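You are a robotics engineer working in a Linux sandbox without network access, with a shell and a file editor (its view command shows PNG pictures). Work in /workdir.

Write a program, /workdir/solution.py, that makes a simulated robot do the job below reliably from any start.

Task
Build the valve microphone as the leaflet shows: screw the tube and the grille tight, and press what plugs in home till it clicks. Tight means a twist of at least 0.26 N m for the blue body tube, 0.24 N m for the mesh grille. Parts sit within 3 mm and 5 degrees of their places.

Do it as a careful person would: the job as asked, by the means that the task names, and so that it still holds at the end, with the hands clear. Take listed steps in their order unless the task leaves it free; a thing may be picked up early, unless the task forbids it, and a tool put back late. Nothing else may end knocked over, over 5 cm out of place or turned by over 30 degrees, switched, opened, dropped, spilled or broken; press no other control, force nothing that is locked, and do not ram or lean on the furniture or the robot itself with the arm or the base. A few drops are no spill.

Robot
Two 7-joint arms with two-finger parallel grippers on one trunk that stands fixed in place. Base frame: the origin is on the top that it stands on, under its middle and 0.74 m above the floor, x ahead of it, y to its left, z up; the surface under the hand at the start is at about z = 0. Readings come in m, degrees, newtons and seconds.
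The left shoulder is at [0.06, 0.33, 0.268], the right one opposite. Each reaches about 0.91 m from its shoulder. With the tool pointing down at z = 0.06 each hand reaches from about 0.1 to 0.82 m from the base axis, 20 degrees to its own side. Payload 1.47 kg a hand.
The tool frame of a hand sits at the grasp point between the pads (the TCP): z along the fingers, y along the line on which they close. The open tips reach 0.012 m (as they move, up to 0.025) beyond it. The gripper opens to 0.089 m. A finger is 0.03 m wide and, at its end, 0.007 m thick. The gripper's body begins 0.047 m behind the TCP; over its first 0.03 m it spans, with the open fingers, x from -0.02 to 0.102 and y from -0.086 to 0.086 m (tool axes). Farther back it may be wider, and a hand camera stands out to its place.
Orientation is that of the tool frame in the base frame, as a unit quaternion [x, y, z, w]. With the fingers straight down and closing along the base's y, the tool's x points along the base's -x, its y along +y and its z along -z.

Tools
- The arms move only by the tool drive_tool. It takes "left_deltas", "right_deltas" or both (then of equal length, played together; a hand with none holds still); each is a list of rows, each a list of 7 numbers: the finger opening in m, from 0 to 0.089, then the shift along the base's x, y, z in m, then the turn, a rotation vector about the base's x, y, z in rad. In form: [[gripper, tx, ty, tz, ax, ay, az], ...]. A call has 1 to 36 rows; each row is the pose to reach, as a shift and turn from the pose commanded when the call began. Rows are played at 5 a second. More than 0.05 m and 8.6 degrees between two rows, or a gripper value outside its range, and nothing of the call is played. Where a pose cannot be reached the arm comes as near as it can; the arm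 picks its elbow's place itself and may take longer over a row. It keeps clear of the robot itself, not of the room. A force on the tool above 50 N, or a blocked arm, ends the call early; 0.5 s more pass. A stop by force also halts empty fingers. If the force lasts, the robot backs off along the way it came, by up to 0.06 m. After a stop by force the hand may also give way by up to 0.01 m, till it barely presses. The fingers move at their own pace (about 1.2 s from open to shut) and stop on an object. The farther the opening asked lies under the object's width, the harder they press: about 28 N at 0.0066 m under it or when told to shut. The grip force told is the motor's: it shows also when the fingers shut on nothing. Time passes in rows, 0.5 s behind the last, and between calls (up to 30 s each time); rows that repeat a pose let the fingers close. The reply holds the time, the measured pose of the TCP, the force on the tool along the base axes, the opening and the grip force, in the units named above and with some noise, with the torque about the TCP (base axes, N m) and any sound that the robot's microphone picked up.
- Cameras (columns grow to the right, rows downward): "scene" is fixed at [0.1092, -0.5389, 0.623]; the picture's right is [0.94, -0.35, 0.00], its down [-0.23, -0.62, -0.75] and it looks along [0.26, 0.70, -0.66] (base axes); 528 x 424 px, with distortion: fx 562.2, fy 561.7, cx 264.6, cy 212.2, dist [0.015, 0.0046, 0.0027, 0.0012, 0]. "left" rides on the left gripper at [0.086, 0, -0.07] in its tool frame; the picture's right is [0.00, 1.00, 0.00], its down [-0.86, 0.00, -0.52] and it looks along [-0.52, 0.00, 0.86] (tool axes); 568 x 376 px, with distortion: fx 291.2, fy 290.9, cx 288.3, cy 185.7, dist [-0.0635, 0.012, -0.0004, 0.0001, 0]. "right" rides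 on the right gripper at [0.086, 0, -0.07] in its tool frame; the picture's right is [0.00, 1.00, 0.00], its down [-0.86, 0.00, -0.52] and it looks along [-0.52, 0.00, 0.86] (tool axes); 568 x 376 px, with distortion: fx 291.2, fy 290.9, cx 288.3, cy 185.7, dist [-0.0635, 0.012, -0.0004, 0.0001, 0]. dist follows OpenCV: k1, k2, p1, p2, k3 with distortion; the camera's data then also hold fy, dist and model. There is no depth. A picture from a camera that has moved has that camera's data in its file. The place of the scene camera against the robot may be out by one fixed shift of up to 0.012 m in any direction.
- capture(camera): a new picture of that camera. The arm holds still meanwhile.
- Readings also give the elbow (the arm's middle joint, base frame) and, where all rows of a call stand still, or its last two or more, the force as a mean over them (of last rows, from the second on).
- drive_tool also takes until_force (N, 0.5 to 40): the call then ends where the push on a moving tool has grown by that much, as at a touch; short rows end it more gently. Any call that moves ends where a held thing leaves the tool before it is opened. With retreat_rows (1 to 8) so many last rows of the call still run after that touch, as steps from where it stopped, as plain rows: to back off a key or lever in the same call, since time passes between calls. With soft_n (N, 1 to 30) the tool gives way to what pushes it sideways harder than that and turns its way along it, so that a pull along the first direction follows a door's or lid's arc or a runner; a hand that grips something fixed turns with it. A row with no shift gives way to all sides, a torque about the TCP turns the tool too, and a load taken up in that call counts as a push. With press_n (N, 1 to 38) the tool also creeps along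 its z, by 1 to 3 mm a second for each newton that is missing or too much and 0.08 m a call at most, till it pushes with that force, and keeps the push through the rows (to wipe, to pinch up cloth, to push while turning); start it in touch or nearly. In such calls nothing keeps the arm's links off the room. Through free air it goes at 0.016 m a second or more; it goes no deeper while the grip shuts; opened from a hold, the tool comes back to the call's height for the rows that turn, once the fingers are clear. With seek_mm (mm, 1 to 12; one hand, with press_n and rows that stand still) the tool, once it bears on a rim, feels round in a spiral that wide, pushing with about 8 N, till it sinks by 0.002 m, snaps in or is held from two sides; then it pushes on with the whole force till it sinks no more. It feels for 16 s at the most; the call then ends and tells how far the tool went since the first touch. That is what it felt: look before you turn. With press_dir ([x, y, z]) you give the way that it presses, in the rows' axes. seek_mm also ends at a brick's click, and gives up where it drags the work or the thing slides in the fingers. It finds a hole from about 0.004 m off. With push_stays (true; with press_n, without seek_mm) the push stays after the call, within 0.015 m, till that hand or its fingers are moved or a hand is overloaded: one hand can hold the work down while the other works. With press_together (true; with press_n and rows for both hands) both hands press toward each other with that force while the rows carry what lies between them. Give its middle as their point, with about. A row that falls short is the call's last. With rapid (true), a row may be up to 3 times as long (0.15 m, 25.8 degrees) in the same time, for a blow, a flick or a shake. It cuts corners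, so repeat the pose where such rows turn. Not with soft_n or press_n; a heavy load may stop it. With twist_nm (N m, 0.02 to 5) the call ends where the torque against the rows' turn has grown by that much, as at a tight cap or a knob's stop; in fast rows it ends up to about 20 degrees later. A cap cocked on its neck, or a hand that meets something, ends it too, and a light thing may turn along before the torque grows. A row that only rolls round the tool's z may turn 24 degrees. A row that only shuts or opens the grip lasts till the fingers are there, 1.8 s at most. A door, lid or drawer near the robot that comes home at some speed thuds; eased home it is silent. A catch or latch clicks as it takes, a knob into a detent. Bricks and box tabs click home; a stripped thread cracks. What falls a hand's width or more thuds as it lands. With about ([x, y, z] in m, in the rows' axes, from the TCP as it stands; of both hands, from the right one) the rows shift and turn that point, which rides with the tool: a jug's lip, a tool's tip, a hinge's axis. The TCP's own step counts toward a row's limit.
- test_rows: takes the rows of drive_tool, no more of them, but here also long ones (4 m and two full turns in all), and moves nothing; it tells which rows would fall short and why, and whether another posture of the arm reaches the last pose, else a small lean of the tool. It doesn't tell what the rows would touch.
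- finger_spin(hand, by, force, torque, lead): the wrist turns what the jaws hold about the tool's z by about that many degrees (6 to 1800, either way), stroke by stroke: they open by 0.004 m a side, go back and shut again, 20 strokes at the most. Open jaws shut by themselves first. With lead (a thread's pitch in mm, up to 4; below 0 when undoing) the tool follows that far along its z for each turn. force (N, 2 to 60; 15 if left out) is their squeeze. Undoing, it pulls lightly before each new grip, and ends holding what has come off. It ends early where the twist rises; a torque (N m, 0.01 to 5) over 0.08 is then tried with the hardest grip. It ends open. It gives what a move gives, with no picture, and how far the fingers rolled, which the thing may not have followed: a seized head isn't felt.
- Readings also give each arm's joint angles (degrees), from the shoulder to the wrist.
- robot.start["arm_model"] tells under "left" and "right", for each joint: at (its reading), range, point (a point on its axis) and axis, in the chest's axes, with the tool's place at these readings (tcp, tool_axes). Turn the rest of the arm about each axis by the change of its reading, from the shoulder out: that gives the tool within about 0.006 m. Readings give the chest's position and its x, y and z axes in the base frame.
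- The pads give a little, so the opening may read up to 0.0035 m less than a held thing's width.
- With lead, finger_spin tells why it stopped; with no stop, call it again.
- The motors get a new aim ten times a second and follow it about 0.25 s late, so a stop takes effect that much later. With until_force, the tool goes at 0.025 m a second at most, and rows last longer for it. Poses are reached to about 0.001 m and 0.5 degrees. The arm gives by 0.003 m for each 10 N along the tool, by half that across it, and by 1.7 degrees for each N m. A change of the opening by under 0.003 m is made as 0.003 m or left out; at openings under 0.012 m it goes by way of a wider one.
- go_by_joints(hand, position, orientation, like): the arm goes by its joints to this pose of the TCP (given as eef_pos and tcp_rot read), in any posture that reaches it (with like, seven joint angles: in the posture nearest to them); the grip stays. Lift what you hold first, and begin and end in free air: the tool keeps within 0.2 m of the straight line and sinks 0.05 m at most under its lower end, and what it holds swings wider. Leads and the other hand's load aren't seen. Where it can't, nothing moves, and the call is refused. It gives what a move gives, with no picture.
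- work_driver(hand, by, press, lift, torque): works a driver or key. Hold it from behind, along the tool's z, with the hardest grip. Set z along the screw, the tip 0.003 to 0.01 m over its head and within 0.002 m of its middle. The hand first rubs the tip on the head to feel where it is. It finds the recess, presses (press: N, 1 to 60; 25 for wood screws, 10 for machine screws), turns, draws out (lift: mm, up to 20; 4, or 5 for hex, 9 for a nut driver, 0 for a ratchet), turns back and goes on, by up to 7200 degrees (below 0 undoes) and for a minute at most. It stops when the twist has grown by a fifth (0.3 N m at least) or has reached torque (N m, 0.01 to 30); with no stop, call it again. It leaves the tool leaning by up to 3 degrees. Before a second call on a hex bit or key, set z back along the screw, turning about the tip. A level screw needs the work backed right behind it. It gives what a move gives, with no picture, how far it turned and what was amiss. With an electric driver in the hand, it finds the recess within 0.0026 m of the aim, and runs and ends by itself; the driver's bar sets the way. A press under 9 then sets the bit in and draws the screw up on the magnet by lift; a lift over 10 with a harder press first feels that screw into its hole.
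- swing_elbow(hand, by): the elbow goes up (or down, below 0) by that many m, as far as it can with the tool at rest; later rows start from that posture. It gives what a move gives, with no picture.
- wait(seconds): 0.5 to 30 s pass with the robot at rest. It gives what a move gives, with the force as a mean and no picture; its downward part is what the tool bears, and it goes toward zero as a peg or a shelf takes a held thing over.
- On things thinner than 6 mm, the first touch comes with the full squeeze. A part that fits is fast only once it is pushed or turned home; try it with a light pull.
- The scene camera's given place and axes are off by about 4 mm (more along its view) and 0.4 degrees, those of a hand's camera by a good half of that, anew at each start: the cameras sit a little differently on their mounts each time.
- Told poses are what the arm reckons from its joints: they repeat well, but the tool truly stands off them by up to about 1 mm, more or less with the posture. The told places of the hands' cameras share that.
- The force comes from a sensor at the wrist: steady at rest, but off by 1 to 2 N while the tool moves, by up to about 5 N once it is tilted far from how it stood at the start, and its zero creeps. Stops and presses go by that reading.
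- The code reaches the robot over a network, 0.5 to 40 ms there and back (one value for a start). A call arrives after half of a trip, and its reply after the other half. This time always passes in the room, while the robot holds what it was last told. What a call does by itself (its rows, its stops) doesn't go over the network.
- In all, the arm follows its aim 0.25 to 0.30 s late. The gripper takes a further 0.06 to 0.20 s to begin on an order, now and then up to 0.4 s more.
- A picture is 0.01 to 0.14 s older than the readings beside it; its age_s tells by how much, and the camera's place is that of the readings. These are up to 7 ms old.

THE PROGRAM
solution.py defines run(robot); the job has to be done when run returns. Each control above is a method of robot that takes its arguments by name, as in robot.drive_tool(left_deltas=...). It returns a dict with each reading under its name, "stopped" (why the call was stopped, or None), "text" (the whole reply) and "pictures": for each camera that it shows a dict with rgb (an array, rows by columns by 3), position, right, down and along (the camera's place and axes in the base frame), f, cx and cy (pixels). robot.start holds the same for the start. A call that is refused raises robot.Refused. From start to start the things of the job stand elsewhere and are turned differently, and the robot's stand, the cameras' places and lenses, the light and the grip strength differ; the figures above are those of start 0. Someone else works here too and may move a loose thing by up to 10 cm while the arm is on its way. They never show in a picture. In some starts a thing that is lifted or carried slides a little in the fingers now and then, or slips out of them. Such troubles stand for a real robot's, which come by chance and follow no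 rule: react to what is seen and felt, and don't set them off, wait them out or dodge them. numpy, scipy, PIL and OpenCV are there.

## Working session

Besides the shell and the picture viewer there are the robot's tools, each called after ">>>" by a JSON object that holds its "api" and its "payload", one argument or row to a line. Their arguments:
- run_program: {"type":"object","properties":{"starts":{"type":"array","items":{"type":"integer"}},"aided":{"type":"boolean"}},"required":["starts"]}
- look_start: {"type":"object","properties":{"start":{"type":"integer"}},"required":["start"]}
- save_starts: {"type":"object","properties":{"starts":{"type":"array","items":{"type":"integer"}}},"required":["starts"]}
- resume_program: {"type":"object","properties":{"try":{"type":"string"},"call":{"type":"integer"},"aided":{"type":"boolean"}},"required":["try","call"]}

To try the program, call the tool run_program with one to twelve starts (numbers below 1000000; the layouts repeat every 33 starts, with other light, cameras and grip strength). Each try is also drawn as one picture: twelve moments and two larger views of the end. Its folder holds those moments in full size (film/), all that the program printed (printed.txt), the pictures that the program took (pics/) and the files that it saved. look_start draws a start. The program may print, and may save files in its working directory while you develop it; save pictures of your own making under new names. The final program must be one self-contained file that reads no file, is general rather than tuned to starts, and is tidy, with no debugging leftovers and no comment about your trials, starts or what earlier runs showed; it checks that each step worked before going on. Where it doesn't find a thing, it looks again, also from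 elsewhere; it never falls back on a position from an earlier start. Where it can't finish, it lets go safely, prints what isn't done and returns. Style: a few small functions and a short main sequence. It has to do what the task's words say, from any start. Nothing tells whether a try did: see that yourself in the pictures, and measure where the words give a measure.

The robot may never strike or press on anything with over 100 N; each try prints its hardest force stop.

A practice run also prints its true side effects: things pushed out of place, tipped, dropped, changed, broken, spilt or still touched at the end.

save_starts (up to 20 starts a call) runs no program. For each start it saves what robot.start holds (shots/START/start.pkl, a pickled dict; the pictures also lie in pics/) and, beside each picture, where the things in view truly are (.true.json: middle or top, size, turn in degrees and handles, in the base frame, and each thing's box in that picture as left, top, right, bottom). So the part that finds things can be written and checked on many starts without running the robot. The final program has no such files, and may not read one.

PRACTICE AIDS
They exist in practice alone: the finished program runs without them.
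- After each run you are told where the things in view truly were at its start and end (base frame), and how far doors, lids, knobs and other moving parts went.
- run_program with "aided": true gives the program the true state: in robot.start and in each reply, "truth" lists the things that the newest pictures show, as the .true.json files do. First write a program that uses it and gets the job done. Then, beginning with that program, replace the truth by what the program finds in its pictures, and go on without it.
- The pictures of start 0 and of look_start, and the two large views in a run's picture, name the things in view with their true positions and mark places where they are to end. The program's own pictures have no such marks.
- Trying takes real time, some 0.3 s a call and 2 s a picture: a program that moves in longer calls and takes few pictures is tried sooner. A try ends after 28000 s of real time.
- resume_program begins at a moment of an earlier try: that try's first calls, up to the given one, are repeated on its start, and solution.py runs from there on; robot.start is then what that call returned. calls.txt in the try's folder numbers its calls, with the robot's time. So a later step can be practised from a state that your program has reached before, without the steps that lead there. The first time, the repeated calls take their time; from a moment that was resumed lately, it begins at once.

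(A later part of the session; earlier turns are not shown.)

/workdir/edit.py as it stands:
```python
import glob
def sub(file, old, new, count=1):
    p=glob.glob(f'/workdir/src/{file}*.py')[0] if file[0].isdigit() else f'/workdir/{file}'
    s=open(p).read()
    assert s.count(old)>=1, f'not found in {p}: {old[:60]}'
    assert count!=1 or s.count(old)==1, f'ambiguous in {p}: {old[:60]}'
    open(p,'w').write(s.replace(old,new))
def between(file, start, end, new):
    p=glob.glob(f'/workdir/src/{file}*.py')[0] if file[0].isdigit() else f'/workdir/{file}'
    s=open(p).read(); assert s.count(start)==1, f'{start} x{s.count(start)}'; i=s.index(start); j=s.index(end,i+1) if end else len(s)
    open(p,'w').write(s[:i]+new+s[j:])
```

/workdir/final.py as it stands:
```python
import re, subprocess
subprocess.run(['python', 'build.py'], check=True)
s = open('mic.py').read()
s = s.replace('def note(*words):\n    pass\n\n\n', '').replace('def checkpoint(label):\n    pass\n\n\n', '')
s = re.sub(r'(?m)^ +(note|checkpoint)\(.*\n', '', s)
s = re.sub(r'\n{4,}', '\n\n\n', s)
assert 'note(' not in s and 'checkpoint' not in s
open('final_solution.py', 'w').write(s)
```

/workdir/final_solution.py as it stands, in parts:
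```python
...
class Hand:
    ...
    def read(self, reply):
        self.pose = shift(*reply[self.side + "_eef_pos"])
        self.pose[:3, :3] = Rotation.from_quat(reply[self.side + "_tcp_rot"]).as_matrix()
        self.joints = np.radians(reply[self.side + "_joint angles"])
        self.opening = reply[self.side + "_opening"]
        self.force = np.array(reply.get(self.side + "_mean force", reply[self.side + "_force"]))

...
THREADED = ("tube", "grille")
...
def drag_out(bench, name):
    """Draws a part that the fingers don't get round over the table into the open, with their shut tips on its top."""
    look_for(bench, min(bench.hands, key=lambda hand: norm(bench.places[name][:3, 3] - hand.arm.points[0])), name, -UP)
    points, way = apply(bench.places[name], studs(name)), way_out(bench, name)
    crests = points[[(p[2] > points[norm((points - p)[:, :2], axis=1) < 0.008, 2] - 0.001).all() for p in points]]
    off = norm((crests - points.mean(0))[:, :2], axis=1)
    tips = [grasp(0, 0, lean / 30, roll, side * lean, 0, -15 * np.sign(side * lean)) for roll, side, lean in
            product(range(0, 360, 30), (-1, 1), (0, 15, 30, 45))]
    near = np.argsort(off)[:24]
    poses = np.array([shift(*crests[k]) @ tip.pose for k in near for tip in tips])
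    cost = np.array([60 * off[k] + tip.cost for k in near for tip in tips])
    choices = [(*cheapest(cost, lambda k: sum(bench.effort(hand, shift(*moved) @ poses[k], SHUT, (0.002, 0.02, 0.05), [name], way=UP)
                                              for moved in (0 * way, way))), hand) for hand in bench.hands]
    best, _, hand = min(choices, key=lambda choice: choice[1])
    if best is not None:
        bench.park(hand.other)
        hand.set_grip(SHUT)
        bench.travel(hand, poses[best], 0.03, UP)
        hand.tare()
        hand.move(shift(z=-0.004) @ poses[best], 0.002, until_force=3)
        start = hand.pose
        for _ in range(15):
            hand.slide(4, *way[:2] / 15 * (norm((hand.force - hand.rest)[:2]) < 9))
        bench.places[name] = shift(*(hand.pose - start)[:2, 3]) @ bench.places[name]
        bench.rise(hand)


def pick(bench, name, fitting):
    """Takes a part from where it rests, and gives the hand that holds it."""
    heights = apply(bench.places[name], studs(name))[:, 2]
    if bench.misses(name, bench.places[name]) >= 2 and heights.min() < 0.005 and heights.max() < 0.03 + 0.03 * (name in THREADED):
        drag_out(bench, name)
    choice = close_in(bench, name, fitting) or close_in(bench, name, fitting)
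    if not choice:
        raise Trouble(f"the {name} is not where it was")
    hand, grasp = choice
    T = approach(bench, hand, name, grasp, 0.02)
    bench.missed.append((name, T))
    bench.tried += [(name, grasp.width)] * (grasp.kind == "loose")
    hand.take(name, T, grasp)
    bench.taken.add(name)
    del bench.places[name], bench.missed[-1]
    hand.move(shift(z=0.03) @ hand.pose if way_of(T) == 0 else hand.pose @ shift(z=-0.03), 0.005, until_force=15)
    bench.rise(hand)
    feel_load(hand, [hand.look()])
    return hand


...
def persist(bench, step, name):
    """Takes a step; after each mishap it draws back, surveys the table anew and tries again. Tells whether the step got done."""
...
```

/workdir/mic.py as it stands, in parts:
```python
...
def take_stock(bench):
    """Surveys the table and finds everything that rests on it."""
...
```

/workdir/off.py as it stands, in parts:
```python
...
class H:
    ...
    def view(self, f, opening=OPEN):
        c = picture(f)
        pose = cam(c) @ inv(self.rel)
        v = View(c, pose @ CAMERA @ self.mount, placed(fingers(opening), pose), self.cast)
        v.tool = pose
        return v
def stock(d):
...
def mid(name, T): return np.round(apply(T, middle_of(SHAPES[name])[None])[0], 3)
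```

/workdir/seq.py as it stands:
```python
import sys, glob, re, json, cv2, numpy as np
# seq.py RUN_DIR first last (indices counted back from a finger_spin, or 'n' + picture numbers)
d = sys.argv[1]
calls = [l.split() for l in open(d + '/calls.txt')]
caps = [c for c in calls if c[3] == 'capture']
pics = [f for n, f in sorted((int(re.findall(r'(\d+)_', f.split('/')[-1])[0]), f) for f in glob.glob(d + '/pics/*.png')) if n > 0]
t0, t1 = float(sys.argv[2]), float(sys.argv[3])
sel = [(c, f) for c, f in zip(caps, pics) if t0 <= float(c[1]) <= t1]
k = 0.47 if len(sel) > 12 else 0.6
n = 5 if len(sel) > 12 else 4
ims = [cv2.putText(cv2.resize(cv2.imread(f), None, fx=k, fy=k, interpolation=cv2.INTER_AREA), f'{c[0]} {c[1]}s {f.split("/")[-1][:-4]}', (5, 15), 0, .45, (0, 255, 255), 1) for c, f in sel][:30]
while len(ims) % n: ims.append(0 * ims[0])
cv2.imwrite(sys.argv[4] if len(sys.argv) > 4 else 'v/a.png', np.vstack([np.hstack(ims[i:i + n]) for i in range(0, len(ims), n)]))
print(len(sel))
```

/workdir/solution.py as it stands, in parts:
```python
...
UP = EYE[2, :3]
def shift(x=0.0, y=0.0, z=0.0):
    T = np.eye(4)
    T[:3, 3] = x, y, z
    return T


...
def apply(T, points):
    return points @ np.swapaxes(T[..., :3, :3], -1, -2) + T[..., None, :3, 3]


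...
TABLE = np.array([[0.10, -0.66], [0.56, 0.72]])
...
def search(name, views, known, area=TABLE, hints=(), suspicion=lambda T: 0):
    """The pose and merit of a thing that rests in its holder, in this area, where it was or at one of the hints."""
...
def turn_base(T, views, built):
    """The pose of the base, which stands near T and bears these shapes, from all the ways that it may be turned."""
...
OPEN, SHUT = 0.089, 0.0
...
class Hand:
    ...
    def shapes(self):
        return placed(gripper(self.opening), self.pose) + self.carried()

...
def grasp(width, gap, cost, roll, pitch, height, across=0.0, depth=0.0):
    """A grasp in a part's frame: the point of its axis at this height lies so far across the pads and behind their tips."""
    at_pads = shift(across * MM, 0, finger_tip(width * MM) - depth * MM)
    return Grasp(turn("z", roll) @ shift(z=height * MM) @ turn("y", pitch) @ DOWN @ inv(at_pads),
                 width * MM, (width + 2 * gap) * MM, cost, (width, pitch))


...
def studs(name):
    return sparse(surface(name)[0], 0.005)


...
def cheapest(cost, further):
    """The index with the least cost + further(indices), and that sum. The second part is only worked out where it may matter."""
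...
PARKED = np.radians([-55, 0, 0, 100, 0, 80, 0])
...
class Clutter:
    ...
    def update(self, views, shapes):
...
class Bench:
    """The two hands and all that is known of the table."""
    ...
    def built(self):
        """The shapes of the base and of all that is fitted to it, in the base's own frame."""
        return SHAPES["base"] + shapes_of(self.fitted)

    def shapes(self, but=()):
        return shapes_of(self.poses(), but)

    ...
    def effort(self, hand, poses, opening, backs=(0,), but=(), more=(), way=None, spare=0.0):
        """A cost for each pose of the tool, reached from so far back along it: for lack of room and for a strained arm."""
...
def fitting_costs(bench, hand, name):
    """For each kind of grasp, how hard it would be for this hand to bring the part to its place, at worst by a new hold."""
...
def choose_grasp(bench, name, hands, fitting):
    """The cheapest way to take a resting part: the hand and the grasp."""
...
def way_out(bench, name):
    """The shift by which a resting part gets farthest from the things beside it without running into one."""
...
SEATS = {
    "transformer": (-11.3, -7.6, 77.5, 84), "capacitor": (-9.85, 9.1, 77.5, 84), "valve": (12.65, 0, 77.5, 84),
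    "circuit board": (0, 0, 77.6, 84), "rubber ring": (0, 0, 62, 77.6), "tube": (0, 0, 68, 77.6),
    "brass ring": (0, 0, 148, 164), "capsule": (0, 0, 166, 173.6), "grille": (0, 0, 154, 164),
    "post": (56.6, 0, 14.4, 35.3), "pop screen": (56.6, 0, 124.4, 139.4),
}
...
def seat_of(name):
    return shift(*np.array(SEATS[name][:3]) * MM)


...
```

View /workdir/runs/046_start236/film.png

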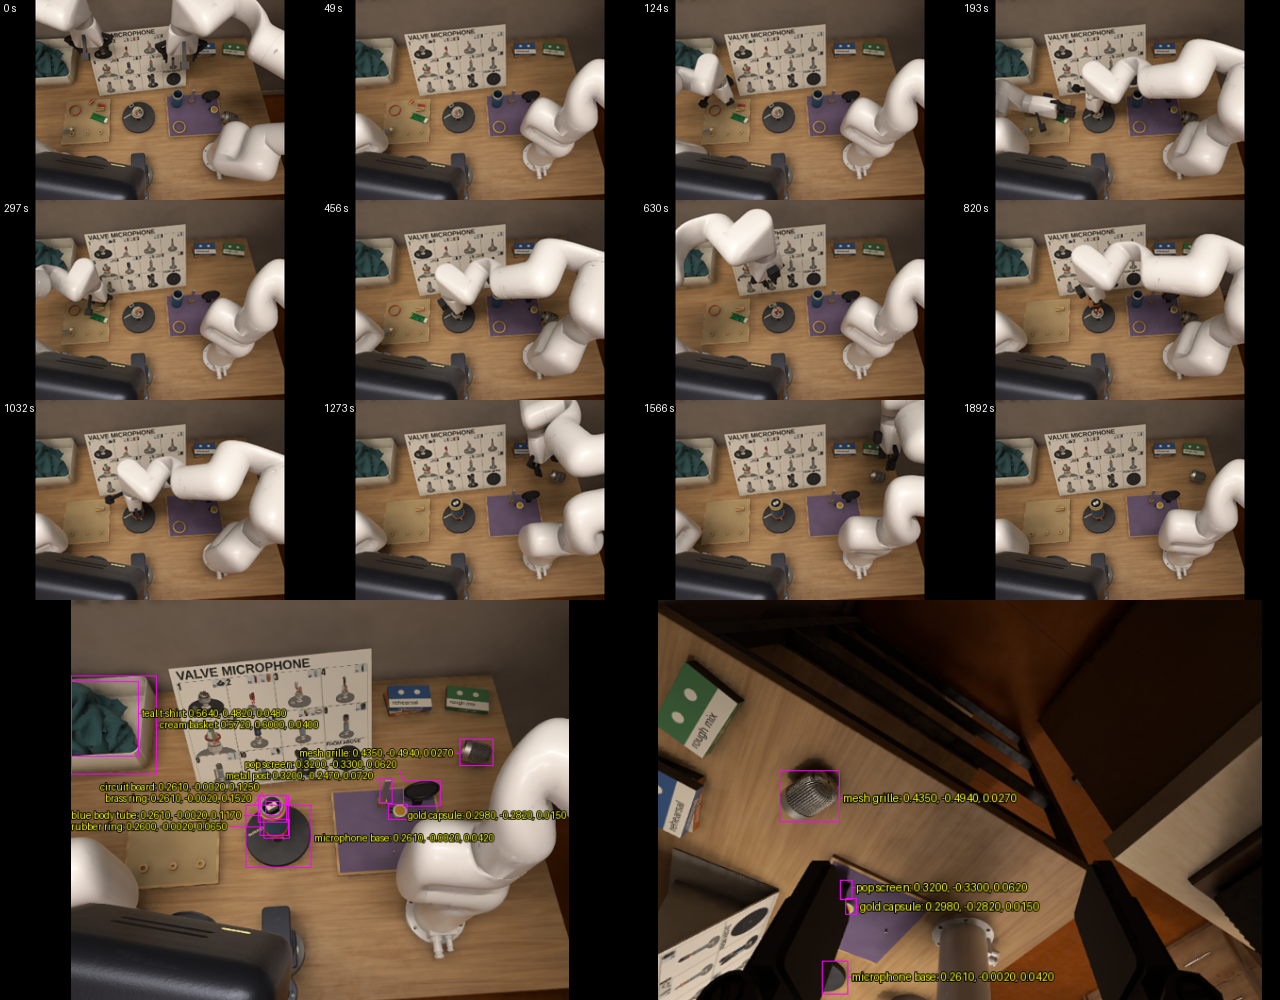

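View /workdir/runs/046_start233/film.png

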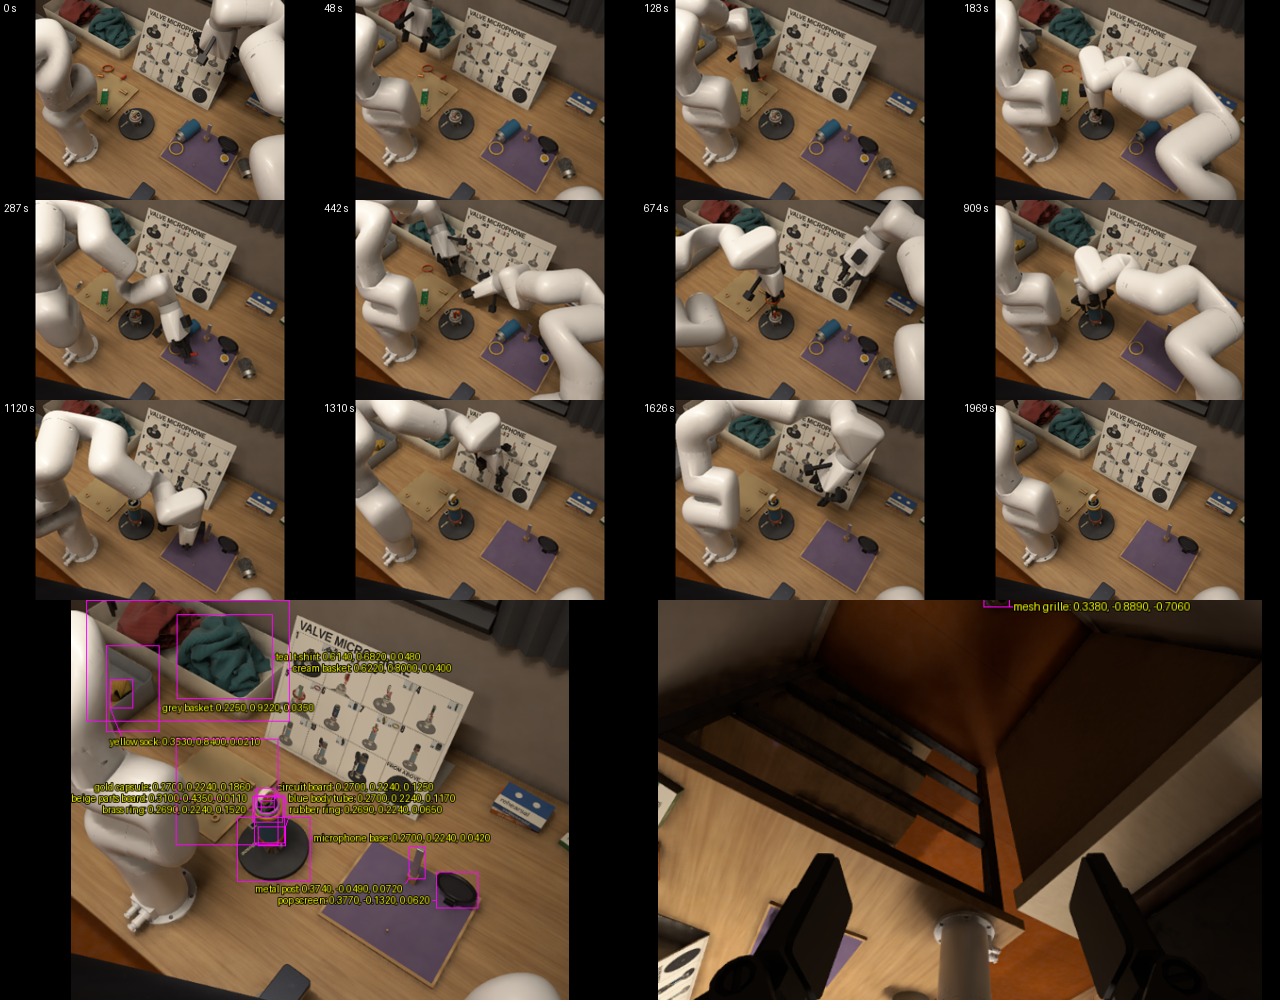

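```bash
cd /workdir; export OMP_NUM_THREADS=1; python seq.py runs/046_start236 1020 1400 v/a.png; python seq.py runs/046_start233 1180 1340 v/b.png; awk '$2>1195 && $2<1300' runs/046_start233/calls.txt | tr '\n' ';'
```

```text
31
13
779 1195.5 s drive_tool;780 1196.8 s drive_tool;781 1198.2 s drive_tool;782 1199.5 s drive_tool;783 1200.8 s drive_tool;784 1202.1 s drive_tool;785 1205.1 s drive_tool;786 1206.9 s drive_tool;787 1207.7 s go_by_joints;788 1209.8 s go_by_joints;789 1211.9 s go_by_joints;790 1214.0 s go_by_joints;791 1216.2 s go_by_joints;792 1217.4 s go_by_joints;793 1218.4 s wait;794 1218.4 s capture;795 1220.2 s go_by_joints;796 1221.5 s go_by_joints;797 1222.8 s go_by_joints;798 1223.9 s go_by_joints;799 1225.6 s drive_tool;800 1226.6 s wait;801 1226.6 s capture;802 1230.0 s drive_tool;803 1231.0 s wait;804 1231.0 s capture;805 1232.3 s drive_tool;806 1235.3 s drive_tool;807 1237.0 s drive_tool;808 1238.9 s drive_tool;809 1239.9 s wait;810 1239.9 s capture;811 1244.2 s go_by_joints;812 1246.3 s go_by_joints;813 1247.8 s go_by_joints;814 1249.9 s go_by_joints;815 1251.2 s go_by_joints;816 1253.3 s go_by_joints;817 1255.4 s go_by_joints;818 1257.1 s drive_tool;819 1258.7 s go_by_joints;820 1260.2 s go_by_joints;821 1261.7 s go_by_joints;822 1263.2 s go_by_joints;823 1264.2 s wait;824 1264.2 s capture;825 1265.8 s go_by_joints;826 1267.3 s go_by_joints;827 1268.3 s wait;828 1268.3 s capture;829 1270.2 s go_by_joints;830 1271.2 s go_by_joints;831 1272.2 s wait;832 1272.2 s capture;833 1274.1 s go_by_joints;834 1276.1 s go_by_joints;835 1278.8 s go_by_joints;836 1280.7 s go_by_joints;837 1282.6 s drive_tool;838 1284.2 s go_by_joints;839 1285.7 s go_by_joints;840 1287.9 s go_by_joints;841 1289.4 s go_by_joints;842 1290.4 s wait;843 1290.4 s capture;844 1292.1 s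 go_by_joints;845 1293.5 s go_by_joints;846 1294.5 s wait;847 1294.5 s capture;848 1295.8 s go_by_joints;849 1296.8 s go_by_joints;850 1297.8 s wait;851 1297.8 s capture;
```

View /workdir/v/a.png

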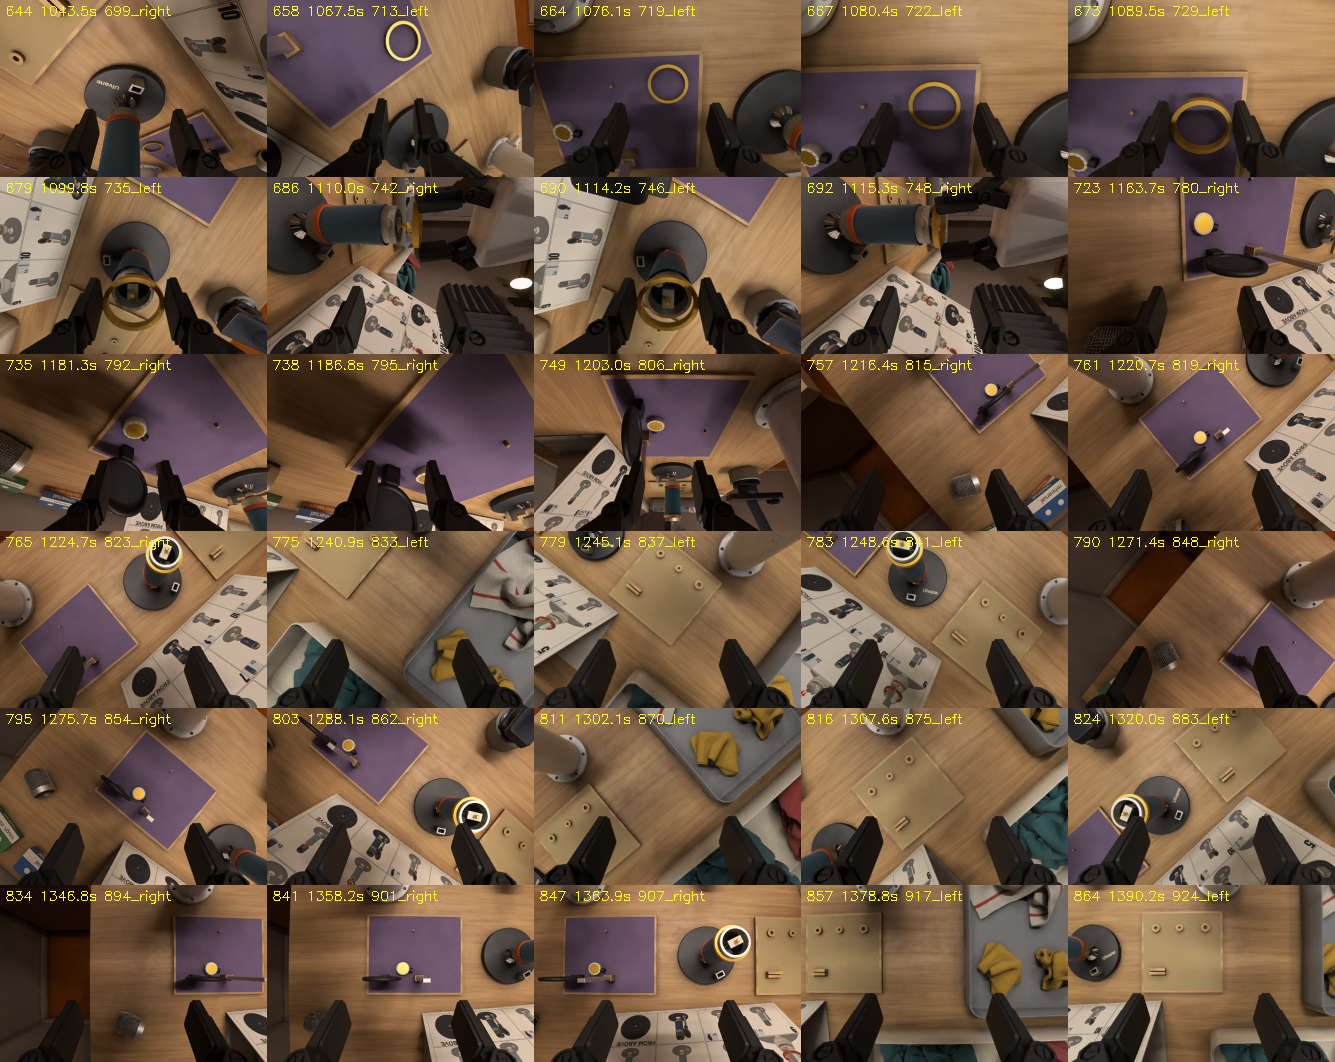

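View /workdir/v/b.png

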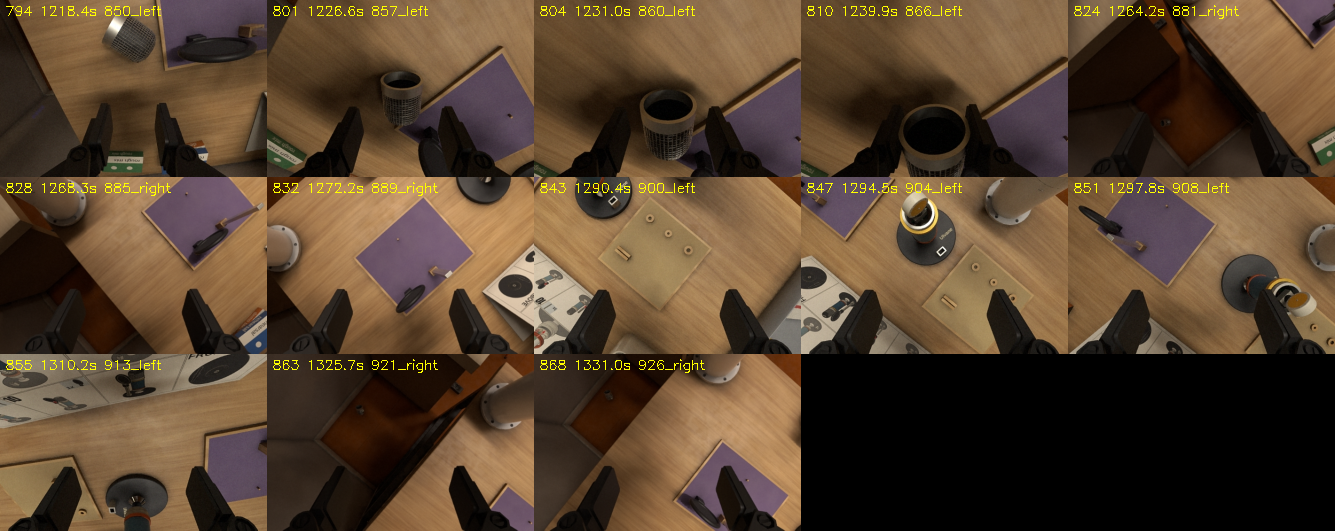

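```bash
cd /workdir; export OMP_NUM_THREADS=1; python seq.py runs/046_start236 1390 1900 v/a.png; ls shots | tr '\n' ' '; sed -n 849,875p solution.py; sed -n 1040,1183p solution.py; sed -n 1247,1283p solution.py; awk '$2>1390' runs/046_start236/calls.txt | awk '{print $4}' | uniq -c | awk '{printf "%s%s ", $1, substr($2,1,2)}'
```

```text
41
0 1 10 11 12 13 14 15 16 17 18 19 2 20 21 22 23 24 25 26 27 28 29 3 30 31 32 33 34 35 36 37 38 39 4 5 6 7 8 9 def steps_to(poses, targets):
    turns = Rotation.from_matrix(targets[:, :3, :3] @ poses[:, :3, :3].transpose(0, 2, 1))
    return np.c_[targets[:, :3, 3] - poses[:, :3, 3], turns.as_rotvec()]


class Hand:
    """One arm with its gripper and camera: what it last read, what it holds, and its plain moves."""

    def __init__(self, robot, side):
        self.robot, self.side, self.sign = robot, side, 1 if side == "left" else -1
        self.arm = Arm(robot.start["arm_model"][side], np.array(robot.start["chest position"]))
        self.cast, self.mount = colour_cast(robot.start["pictures"][side]), EYE
        self.grip, self.load, self.held, self.width, self.loose, self.other = OPEN, None, EYE, 0.0, False, None
        self.rest, self.clicked, self.aim, self.mishaps = np.zeros(3), False, EYE, []
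        self.read(robot.start)
        self.route = np.tile(self.joints, (5, 1))

    def read(self, reply):
        self.pose = shift(*reply[self.side + "_eef_pos"])
        self.pose[:3, :3] = Rotation.from_quat(reply[self.side + "_tcp_rot"]).as_matrix()
        self.joints = np.radians(reply[self.side + "_joint angles"])
        self.opening = reply[self.side + "_opening"]
        self.force = np.array(reply.get(self.side + "_mean force", reply[self.side + "_force"]))

    def is_at(self, pose, within):
        return norm(step_between(self.pose, pose) * [1, 1, 1, 0.1, 0.1, 0.1]) < within

    "capacitor": [(10.5, ROUND, (27, 22, 17), (4.5, 3.5, 2.5))],
    "valve": [(16, ROUND, (27, 22, 32), (7, 5, 3.5))],
    "tube": [(51.8, ROUND, (46, 38, 54, 30), (14, 9, 5))],
    "grille": [(54, ROUND, (18, 24, 12), (14, 9, 5))],
}
# How a flat part is taken by the corners of slanted fingers, which serves both where it lies and for fitting it:
# width, rolls, the height on it at which it is best held, and the height that the fingers stay above as far aside as given last.
FLAT_GRIPS = {
    "circuit board": [(22, (0, 180), 84, 79, 2.5)],
    "capsule": [(32, (0, 180), 25, 4, 30)],
    "post": [(13.9, (0, 180), 110, 85, 30), (7.8, (90, 270), 110, 85, 30)],
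    "pop screen": [(81, (0, 180), 64.5, 40, 30)],
}
# How a part that lies hemmed in is taken across some axis, only to carry it out into the open: width, the height on the part and
# the slants of that axis, rolls, where on it the fingers begin, how far they lean, and how far they pass it.
LEANS, ENDWISE = (0, 15, 30, 45), (90, 270)
LOOSE_GRIPS = {
    "transformer": [(13.9, 0, (0,), ROUND, (12, 20), (0, 20), (6, 4.5)), (28.5, 14.2, ENDWISE, (0,), (-7, -15), LEANS, (6, 4))],
    "capacitor": [(10.5, 0, (0,), ROUND, (24, 34), (0, 20), (4, 3)), (42.6, 21.3, ENDWISE, (0,), (-6, -15), LEANS, (4, 2.5))],
    "valve": [(16, 0, (0,), ROUND, (28, 37), (0, 20), (7, 5)), (54, 27, ENDWISE, (0,), (-7, -15), LEANS, (6.5, 4))],
    "circuit board": [(4.8, 0, (0,), ROUND, (90,), (0,), (4, 2.8)), (30, 0, (0,), (0, 180), (15, 25, 35, 45), (0,), (2.2,))],
    "capsule": [(32, 25, (-38, -19, 19, 38, 142, 161, 199, 218), (0, 180), (-6, -15), LEANS, (5, 3)),
                (41, 20.5, ENDWISE, (0, 180), (-6, -15), LEANS, (5, 3))],
}
WALL_WIDTHS = {"rubber ring": 8, "brass ring": 10}  # a ring that is hemmed in is taken by its wall, which flat pads find so thick


def grasp(width, gap, cost, roll, pitch, height, across=0.0, depth=0.0):
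    """A grasp in a part's frame: the point of its axis at this height lies so far across the pads and behind their tips."""
    at_pads = shift(across * MM, 0, finger_tip(width * MM) - depth * MM)
    return Grasp(turn("z", roll) @ shift(z=height * MM) @ turn("y", pitch) @ DOWN @ inv(at_pads),
                 width * MM, (width + 2 * gap) * MM, cost, (width, pitch))


@cache
def top_grasps(name):
    """Grasps for fitting a part, the upright ones cheapest."""
    pitches, gaps = {0: 0, -14: 1.5, 14: 1.5, -28: 4, 28: 4}, (6, 3.5)
    if name in THREADED:
        pitches = {0: 0}
    elif name == "rubber ring":  # it would squash between the fingers, so they spread inside it
        pitches, gaps = {0: 0}, (-5,)
    return [grasp(width, gap, 0.4 * k + 0.3 * j + 0.1 * (gaps[0] - gap) + cost, roll, pitch, tip, -15 * np.sign(pitch) * ("ring" in name))
            for k, (width, rolls, tips) in enumerate(TOP_GRIPS[name])
            for (j, tip), roll, (pitch, cost), gap in product(enumerate(tips), rolls, pitches.items(), gaps)
            ] + [g for grip in FLAT_GRIPS.get(name, ()) for g in slanted_grasps(*grip)]


def slanted_grasps(width, rolls, middle, lowest, aside):
    options = []
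    for pitch, side, roll, past, gap in product(range(30, 136, 15), (-1, 1), rolls, (5, 4, 3), (6, 3.5, 2.5)):
        cosine, sine = np.cos(np.radians(pitch)), np.sin(np.radians(pitch))
        cost = 2 + abs(pitch - 50) / 30 + 0.8 * (5 - past) + 0.1 * (6 - gap) ** 2
        if pitch <= 90:
            corner, along = max(middle, lowest + sine * min((past + aside) / cosine, 30)), min(past / cosine, 15)
            options.append(grasp(width, gap, cost, roll, side * pitch, corner - along * sine, side * (15 - along), past - along * cosine))
        else:
            options.append(grasp(width, gap, cost, roll, side * pitch, middle + past * cosine / sine, -side * 15, past / sine))
    return options


@cache
def side_grasps(name):
    options = []
    for width, rolls, edges, depths in SIDE_GRIPS[name]:
        for (j, edge), depth, roll, side, lean, gap in product(enumerate(edges), depths, rolls, (-1, 1), (0, -12, 12, -24, 24), (6, 3.5, 2.2)):
            slant = np.tan(np.radians(lean))
            edge -= max(slant * depth, -slant * (width / 2 + 6))
            cost = 0.25 * j + 2 * (1 - depth / depths[0]) + abs(lean) / 12 + 0.15 * (6 - gap) + 1.5 * (gap < 3)
            if (side, lean) != (1, -24):  # there the camera would be in the other hand's way
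                options.append(grasp(width, gap, cost, roll, side * (90 + lean), edge, 15 * side, depth))
    return options


@cache
def loose_grasps(name):
    options = []
    for roll, tip, gap in product(ROUND * (name in WALL_WIDTHS), (0.5, 2.5), (6, 3.5)):
        g = grasp(WALL_WIDTHS[name], gap + 5 - WALL_WIDTHS[name] / 2, 6 + tip / 2 - 0.15 * gap, 0, 0, tip)
        options.append(g._replace(pose=turn("z", roll) @ shift(y=0.0228) @ g.pose, kind="loose"))
    for k, (width, height, slants, rolls, edges, leans, depths) in enumerate(LOOSE_GRIPS.get(name, ())):
        for slant, roll, side, edge, lean, depth, gap in product(slants, rolls, (-1, 1), edges, leans, depths, (6, 3.5)):
            cost, along = 5 + k + lean / 20 + 0.6 * (depths[0] - depth) + 0.15 * (6 - gap), depth / np.cos(np.radians(lean))
            g = grasp(width, gap, cost, roll, side * (90 + lean), edge - along * np.sin(np.radians(lean)), -15 * side, along)
            if edge > -15 or not lean:
                options.append(g._replace(pose=shift(z=height * MM) @ turn("x", slant) @ g.pose, kind="loose"))
    return options


@cache
def foot_grasps(name):
    """Grasps for a part that stands on its head."""
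    width = SIDE_GRIPS[name][0][0]
    return [grasp(width, 6, abs(pitch) / 25, roll, 180 + pitch, 17) for roll, pitch in product(ROUND, (0, -15, 15))]


@cache
def cloud(opening):
    """Points on the gripper, opened by so many mm, and the room that each should have."""
    shapes = gripper(min(opening * MM, OPEN))
    fineness = [(0.004, 0.003)] * 2 + [(0.008, 0.003)] * 2 + [(0.014, 0.008)] * 2 + [(0.021, 0.012)] * 6
    patches = [skin(shape, spacing) for shape, (spacing, _) in zip(shapes, fineness)]
    return np.concatenate(patches), np.repeat([margin for _, margin in fineness], [len(p) for p in patches])


@cache
def studs(name):
    return sparse(surface(name)[0], 0.005)


def crowding(room, margin):
    """A cost for each row of clearances: nothing where all have their margin, 10 at a touch."""
    return 10 * np.square(np.maximum(1 - room / margin, 0)).reshape(len(room), -1).max(1)


def cheapest(cost, further):
    """The index with the least cost + further(indices), and that sum. The second part is only worked out where it may matter."""
    best, least = None, NEVER
    order = np.argsort(cost)
    for chunk in np.array_split(order, len(order) // 80 + 1):
        if not len(chunk) or cost[chunk[0]] >= least:
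            break
        total = cost[chunk] + further(chunk)
        if total.min() < least:
            best, least = chunk[total.argmin()], total.min()
    return best, least


def choose(options, cost, further, trouble):
    """The cheapest of the options. If none will do, that is the trouble."""
    best, _ = cheapest(cost, further)
    if best is None:
        raise Trouble(trouble)
    return options[best]


# ---------------------------------------------------------------- the work place

MAST = [bar("black", 240, 80, 0, 160), bar("black", 290, 110, 0, 900, at=(-80, 0))]
COMPUTER = [bar("black", 400, 500, 0, 480, at=(-260, -700))]
WALLS = [bar("black", 3000, 3000, 0, 900, (1310, 1840)), bar("black", 600, 2000, 760, 900, at=(700, 0))]
PARKED = np.radians([-55, 0, 0, 100, 0, 80, 0])
LEVERS = np.array([0.6, 0.6, 0.4, 0.45, 0.25, 0.25, 0.1])  # about how far each joint moves the hand, in m for each radian

    def room(self, hand, points, but=(), more=()):
        """How far each point of this hand or its arm is from the table, the things on it and the robot, as far as 0.1 m."""
        own, other = (h.arm.points[0, :2] / MM for h in (hand, hand.other))
        groups = [[rod("white", 150, 0, 330, at=own)], [rod("white", 130, 0, 330, at=other), rod("white", 260, 170, 360, at=other)],
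                  MAST, COMPUTER, WALLS, more] + [placed(SHAPES[n], T) for n, T in self.poses().items() if n not in but]
        flat = points.reshape(-1, 3)
        room = np.minimum(flat[:, 2].clip(max=0.1), self.clutter.distance(flat))
        for shapes in filter(len, groups):
            middles = np.array([s.pose[:3, 3] for s in shapes])
            reach = np.array([np.abs(s.pose[:3, :3]) @ s.half for s in shapes]) + 0.1
            near = np.arange(len(flat))
            for axis, (low, high) in enumerate(zip((middles - reach).min(0), (middles + reach).max(0))):
                near = near[np.abs(flat[near, axis] - (low + high) / 2) < (high - low) / 2]
            room[near] = np.minimum(room[near], Solid(shapes).distance(flat[near]))
        return room.reshape(points.shape[:-1])

    def effort(self, hand, poses, opening, backs=(0,), but=(), more=(), way=None, spare=0.0):
        """A cost for each pose of the tool, reached from so far back along it: for lack of room and for a strained arm."""
        joints, cost = hand.arm.solve(poses)
        cost += crowding(self.room(hand, hand.arm.balls(joints), but, more) - 0.048, 0.035)
        ways = np.stack([backed(poses, back, way) for back in backs], axis=1)
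        if backs[-1]:
            cost = np.maximum(cost, 0.7 * hand.arm.solve(ways[:, -1], joints)[1])
        millimetres = np.rint(np.broadcast_to(opening, len(poses)) / MM).astype(int)
        slim = np.concatenate([[UP]] + [apply(T, studs(name)) for name, T in self.places.items() if name in SLIM and name not in but])
        slim = slim[KDTree(poses[:, :3, 3]).query(slim)[0] < 0.2]
        for size in np.unique(millimetres):
            chosen = (millimetres == size) & (cost < NEVER)
            if chosen.any():
                points, margin = cloud(size)
                lack = crowding(self.room(hand, apply(ways[chosen], points) + 0.0015 * UP, but, more), margin + spare)
                if len(slim):
                    lack = np.maximum(lack, crowding(Solid(gripper(size * MM)).distance(apply(inv(ways[chosen]), slim)), 0.006))
                cost[chosen] += lack
        unease = sum(5 * np.exp(-np.square(steps_to(T[None], poses) * [25, 25, 25, 2.5, 2.5, 2.5]).sum(1)) for T in hand.mishaps)
        return np.where(cost < RISKY, cost + unease, NEVER)

1wa 1ca 3go 1wa 1ca 7go 1wa 1ca 4go 1wa 1ca 2go 1wa 1ca 4go 1wa 1ca 2go 1wa 1ca 2go 1wa 1ca 6go 1wa 1ca 3go 1wa 1ca 3go 1wa 1ca 6go 1wa 1ca 7go 1wa 1ca 3go 1wa 1ca 6go 1wa 1ca 8go 1wa 1ca 5go 1wa 1ca 4go 1wa 1ca 8go 1wa 1ca 4go 1wa 1ca 4go 1wa 1ca 14go 1wa 1ca 6go 1wa 1ca 4go 1wa 1ca 2go 1wa 1ca 5go 1wa 1ca 2go 1wa 1ca 2go 1wa 1ca 5go 1wa 1ca 3go 1wa 1ca 6go 1wa 1ca 6go 1wa 1ca 3go 1wa 1ca 6go 1wa 1ca 8go 1wa 1ca 5go 1wa 1ca 4go 1wa 1ca 8go 1wa 1ca 5go 1wa 1ca 3go 1wa 1ca 6go 1wa 1ca 8go 
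```

View /workdir/v/a.png

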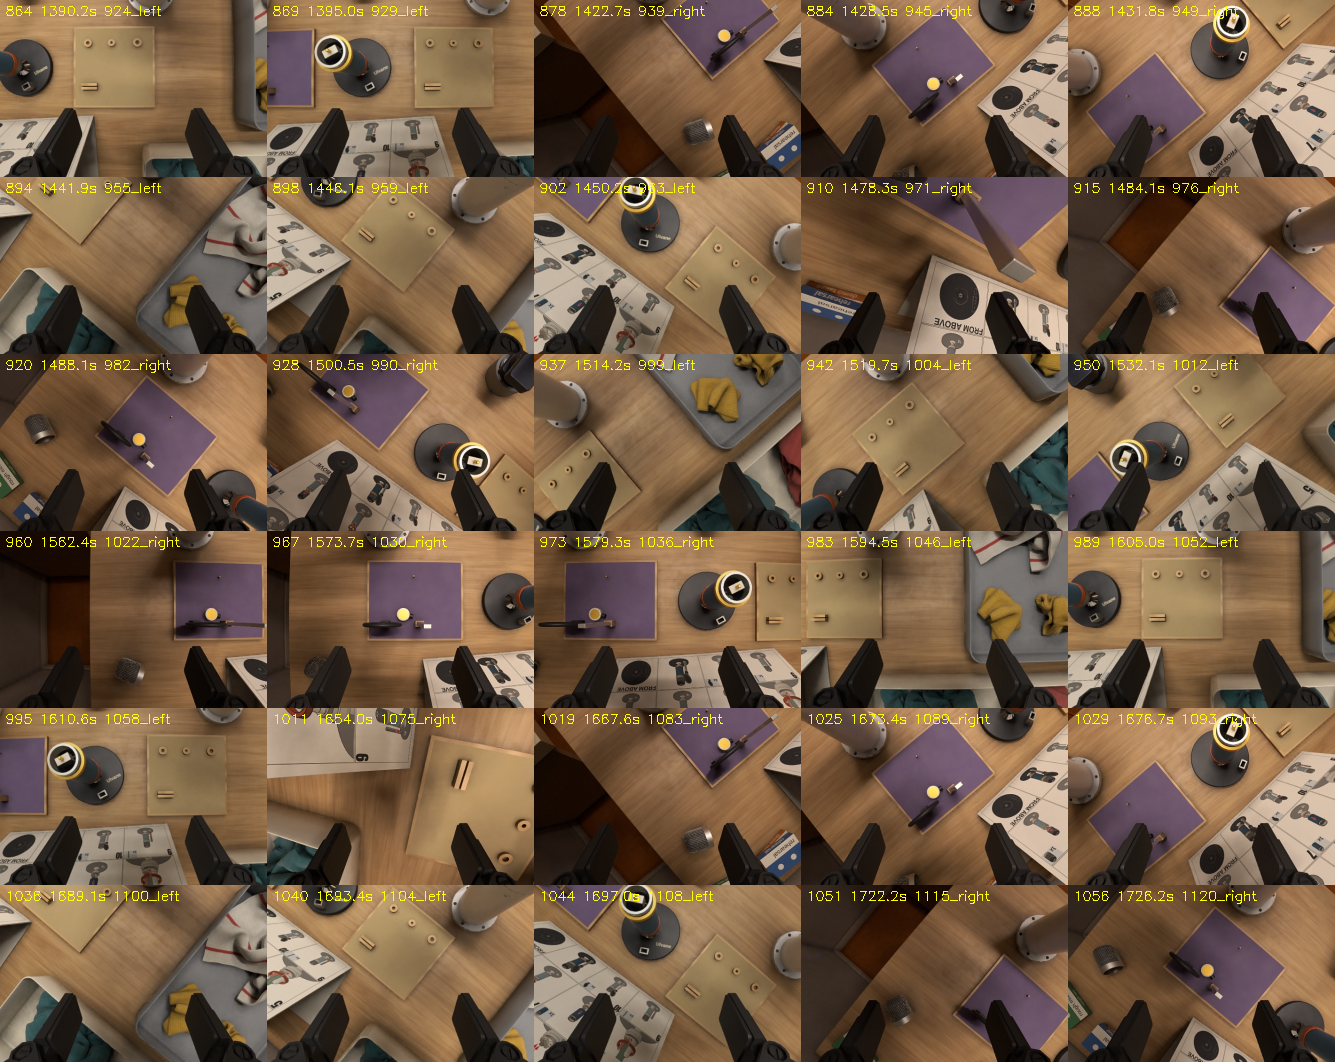

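>>> {"api": "save_starts", "payload": {
  "starts": [236]
}}

```text
shots/236: start.pkl, pics/000_scene.true.json, pics/000_right.true.json, pics/000_left.true.json
```

```bash
cd /workdir; export OMP_NUM_THREADS=1
cat > t105.py <<'E'
from off import *
import time
d = 'runs/046_start236'
class R:
    Refused = Exception
    start = pickle.load(open('shots/236/start.pkl', 'rb'))
hands, views, b0 = stock(d)
b = Bench(R); b.clutter = b0.clutter; b.places = dict(b0.places)
b.places['base'] = turn_base(b.places['base'], views, b.built())
for n in list(SEATS)[:7]: b.fitted[n] = seat_of(n)
vs = [hands[f.split('_')[1]].view(f'{d}/pics/{f}.png', 0.0887) for f in '894_right 901_right 907_right 917_left 924_left 929_left'.split()]
b.clutter.update(vs, b.shapes())
for n in ('pop screen', 'post', 'grille', 'capsule'):
    b.places[n], m = search(n, vs, b.poses(), TABLE, [], partial(b.suspicion, n)); print(n, mid(n, b.places[n]), np.round(b.places[n][:3, 2], 2), round(m, 2))
b.clutter.update([], b.shapes())
for h in b.hands: h.joints = PARKED * ([1] * 7 if h.sign > 0 else [-1, 1, -1, 1, -1, 1, -1])
pickle.dump((b.places, b.fitted, b.clutter), open('/tmp/b236.pkl', 'wb'))
name = 'capsule'
points, way = apply(b.places[name], studs(name)), way_out(b, name)
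print('way', way, 'heights', points[:, 2].min(), points[:, 2].max())
crests = points[[(p[2] > points[norm((points - p)[:, :2], axis=1) < 0.008, 2] - 0.001).all() for p in points]]
off = norm((crests - points.mean(0))[:, :2], axis=1)
spec = list(product(range(0, 360, 30), (-1, 1), (0, 15, 30, 45)))
tips = [grasp(0, 0, lean / 30, roll, side * lean, 0, -15 * np.sign(side * lean)) for roll, side, lean in spec]
near = np.argsort(off)[:24]
poses = np.array([shift(*crests[k]) @ tip.pose for k in near for tip in tips])
cost = np.array([60 * off[k] + tip.cost for k in near for tip in tips])
for hand in b.hands:
    t = time.time()
    best, least = cheapest(cost, lambda k: sum(b.effort(hand, shift(*moved) @ poses[k], SHUT, (0.002, 0.02, 0.05), [name], way=UP) for moved in (0 * way, way)))
    print(hand.side, best, least, None if best is None else (spec[best % len(tips)], crests[near[best // len(tips)]], np.round(poses[best], 2)), time.time() - t)
fitting = {hand: fitting_costs(b, hand, name) for hand in b.hands}
T = b.places[name]
for f in (0, 0.5, 1):
    b.places[name] = shift(*way * f) @ T
    try: h, g = choose_grasp(b, name, b.hands, fitting); print(f, h.side, g.kind, g.cost)
    except Trouble as e: print(f, e)
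E
timeout 200 python t105.py; grep -n "def slide" -B8 -A9 solution.py | sed -n 1,25p
```

```text
pop screen [ 0.32  -0.331  0.067] [-0.  0.  1.] 0.81
post [ 0.321 -0.248  0.072] [0. 0. 1.] 0.72
grille [ 0.437 -0.493  0.027] [-0.37 -0.93 -0.01] 0.55
capsule [ 0.298 -0.286  0.016] [-0.23 -0.97  0.03] 0.79
way [-0.04228617 -0.01539091  0.        ] heights 0.009276676114775341 0.02241515698247794
left None 100 None 4.74540901184082
right 1816 18.546252750707822 ((330, -1, 0), array([ 0.28968862, -0.30136728,  0.02216221]), array([[-0.87,  0.5 ,  0.  ,  0.29],
       [ 0.5 ,  0.87, -0.  , -0.3 ],
       [-0.  ,  0.  , -1.  ,  0.05],
       [ 0.  ,  0.  ,  0.  ,  1.  ]])) 4.944774389266968
0 no hand reaches the capsule
0.5 right loose 6.75
1 right (32, -30) 3.2916666666666665
436-        shading = unit(level) * (change * unit(level)).sum(2, keepdims=True)
437-        contrast = norm(2.5 * (change - shading) + shading, axis=2) / (cv2.blur(norm(level, axis=2), (9, 1)) + 30)
438-        for k in np.unique(self.owner):
439-            like = cv2.blur(sample(self.view.likeness(paints[k]), strip[:, self.owner == k]).mean(0), (5, 1))
440-            within, beyond = 0.3 + 0.7 * like[:, 4:-12], 1 - 0.7 * like[:, 14:-2]
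441-            contrast[self.owner == k] *= 1.5 if paints[k] == "mirror" else within * beyond / beyond.max(1, keepdims=True)
442-        return contrast * sample(self.view.fresh, line[:, 8:-8])
443-
444:    def slide(self, to_camera):
445-        """How many pixels each edge point has moved outward if the shapes stand at this pose."""
446-        return ((self.view.pixels(apply(to_camera, self.points)) - self.at) * self.normal).sum(1)
447-
448-
449-def align(targets, doubt, reaches=(8, 3, 2), ties=None):
450-    """Fits unknowns of the given standard deviations so that edges lie where the pictures show them.
451-
452-    Each target is (view, shapes, a function from the unknowns to the shapes' pose in the camera, other shapes
453-    in the way); ties(unknowns) should come near zero too. Returns the unknowns and each target's share of edges found."""
--
918-        """How hard the tool bears down."""
919-        return (self.force - self.rest)[2]
920-
921-    def bear(self, push):
922-        """Moves the arm's aim so that the tool, staying where it is, comes nearer to pushing straight down that hard."""
923-        step = self.arm.give(self.joints, self.force - self.rest - push * UP)
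```

```bash
cd /workdir; export OMP_NUM_THREADS=1
python - <<'E'
from edit import *
sub('70', '''heights.min() < 0.005 and heights.max() < 0.03 + 0.03 * (name in THREADED):''', '''heights.min() < 0.014 and heights.max() < 0.03 + 0.035 * (name in THREADED):''')
sub('70', '''Draws a part that the fingers don't get round over the table into the open''', '''Draws a part that the fingers don't get round over the table or its board into the open''')
E
python final.py; python lint.py final_solution.py; cp solution.py solution_10of12.py
python - <<'E'
import pickle, numpy as np, mic
s = pickle.load(open('shots/236/start.pkl', 'rb'))
casts = {side: mic.colour_cast(s['pictures'][side]).tolist() for side in ('left', 'right')}
def plain(x):
    if isinstance(x, dict): return {k: plain(v) for k, v in x.items()}
    if isinstance(x, (list, tuple, np.ndarray)): return [plain(v) for v in x]
    return x.item() if isinstance(x, np.generic) else x
src = open('final_solution.py').read() + f'''

def run(robot):
    global colour_cast
    reply = robot.wait(seconds=0.5)
    class R:
        def __getattr__(self, k): return getattr(robot, k)
    r = R(); r.start = dict(reply, arm_model={plain(s['arm_model'])!r}, pictures={casts!r})
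    r.start["chest position"] = {plain(s['chest position'])!r}
    colour_cast = np.array
    bench = Bench(r)
    for n in list(SEATS)[:7]: bench.fitted[n] = seat_of(n)
    bench.places = {{}}
    old = drag_out
    def loud(bench, name):
        print("drag from", np.round(bench.places[name][:3, 3], 3)); old(bench, name); print("to", np.round(bench.places[name][:3, 3], 3))
    globals()["drag_out"] = loud
    print(persist(bench, fit_part, "capsule"))
    persist(bench, stand_clear, "hands")
'''
open('solution.py', 'w').write(src)
E
python -c "import solution"; sed -n 298,306p final_solution.py; sed -n 744,758p runs/046_start236/calls.txt; grep -n "def calibrate" -A9 final_solution.py
```

```text
unused def run
triple blanks 0 max line 147 lines 2069
    return np.log(rgb + np.float32(8)) @ np.float32([[1, 0, 1 / 3], [-1, 1, 1 / 3], [0, -1, 1 / 3]])


def colour_cast(picture):
    """The camera's cast in this light, as a factor for each channel, judged by the table's wood."""
    seen = colours(picture["rgb"]).reshape(-1, 3)
    wood = seen[(np.abs(seen - WOOD) < [0.14, 0.18, 0.7]).all(1)]
    red, yellow, _ = np.median(np.r_[wood, [WOOD] * 500], axis=0) - WOOD
    return np.exp([red, 0, -yellow])
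744 1198.3 s go_by_joints
745 1199.7 s go_by_joints
746 1201.1 s go_by_joints
747 1201.9 s go_by_joints
748 1202.9 s wait
749 1203.0 s capture
750 1207.3 s drive_tool
751 1208.3 s go_by_joints
752 1210.0 s go_by_joints
753 1211.8 s go_by_joints
754 1213.6 s go_by_joints
755 1215.3 s go_by_joints
756 1216.4 s wait
757 1216.4 s capture
758 1218.1 s go_by_joints
980:    def calibrate(self, views):
981-        """Finds how the camera truly sits on the hand from the finger tips in these views, and corrects the views."""
982-        tips = [(v, v.fingers[:2], lambda x, v=v: inv(v.pose @ nudge(EYE, x)), v.fingers[2:]) for v in views]
983-        offset = nudge(EYE, align(tips, spans((2, 2, 4, 0, 0, 0.25)), (14, 6, 3, 2))[0])
984-        self.mount = self.mount @ offset
985-        for view in views:
986-            view.pose = view.pose @ offset
987-            view.blind = view.covered(view.fingers)
988-
989-    def slack(self):
```

```bash
cd /workdir; export OMP_NUM_THREADS=1
python - <<'E'
import pickle, numpy as np, mic
from mic import *
P = pickle.load(open('/tmp/b236.pkl', 'rb'))[0]
s = open('solution.py').read()
s = s.replace("    bench.places = {}\n    old", "    bench.places = {k: np.array(v) for k, v in %r.items()}\n    bench.judged = bench.places['base']\n    take_stock(bench)\n    old" % {k: v.tolist() for k, v in P.items()})
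open('solution.py', 'w').write(s)
E
tail -14 solution.py | cut -c1-160; python -c "import solution"
```

```text
    r = R(); r.start = dict(reply, arm_model={'left': {'at': [40.13, -11.1, -12.96, 119.25, -2.6, 71.58, -151.84], 'range': [[-175.0, 175.0], [-116.0, 118.0], [
    r.start["chest position"] = [-0.0002, 0.0001, 0.2679]
    colour_cast = np.array
    bench = Bench(r)
    for n in list(SEATS)[:7]: bench.fitted[n] = seat_of(n)
    bench.places = {k: np.array(v) for k, v in {'beige board': [[0.9999994672756052, -0.0010322056509735474, 8.677141303600792e-13, 0.2596764905282833], [0.0010
    bench.judged = bench.places['base']
    take_stock(bench)
    old = drag_out
    def loud(bench, name):
        print("drag from", np.round(bench.places[name][:3, 3], 3)); old(bench, name); print("to", np.round(bench.places[name][:3, 3], 3))
    globals()["drag_out"] = loud
    print(persist(bench, fit_part, "capsule"))
    persist(bench, stand_clear, "hands")
```

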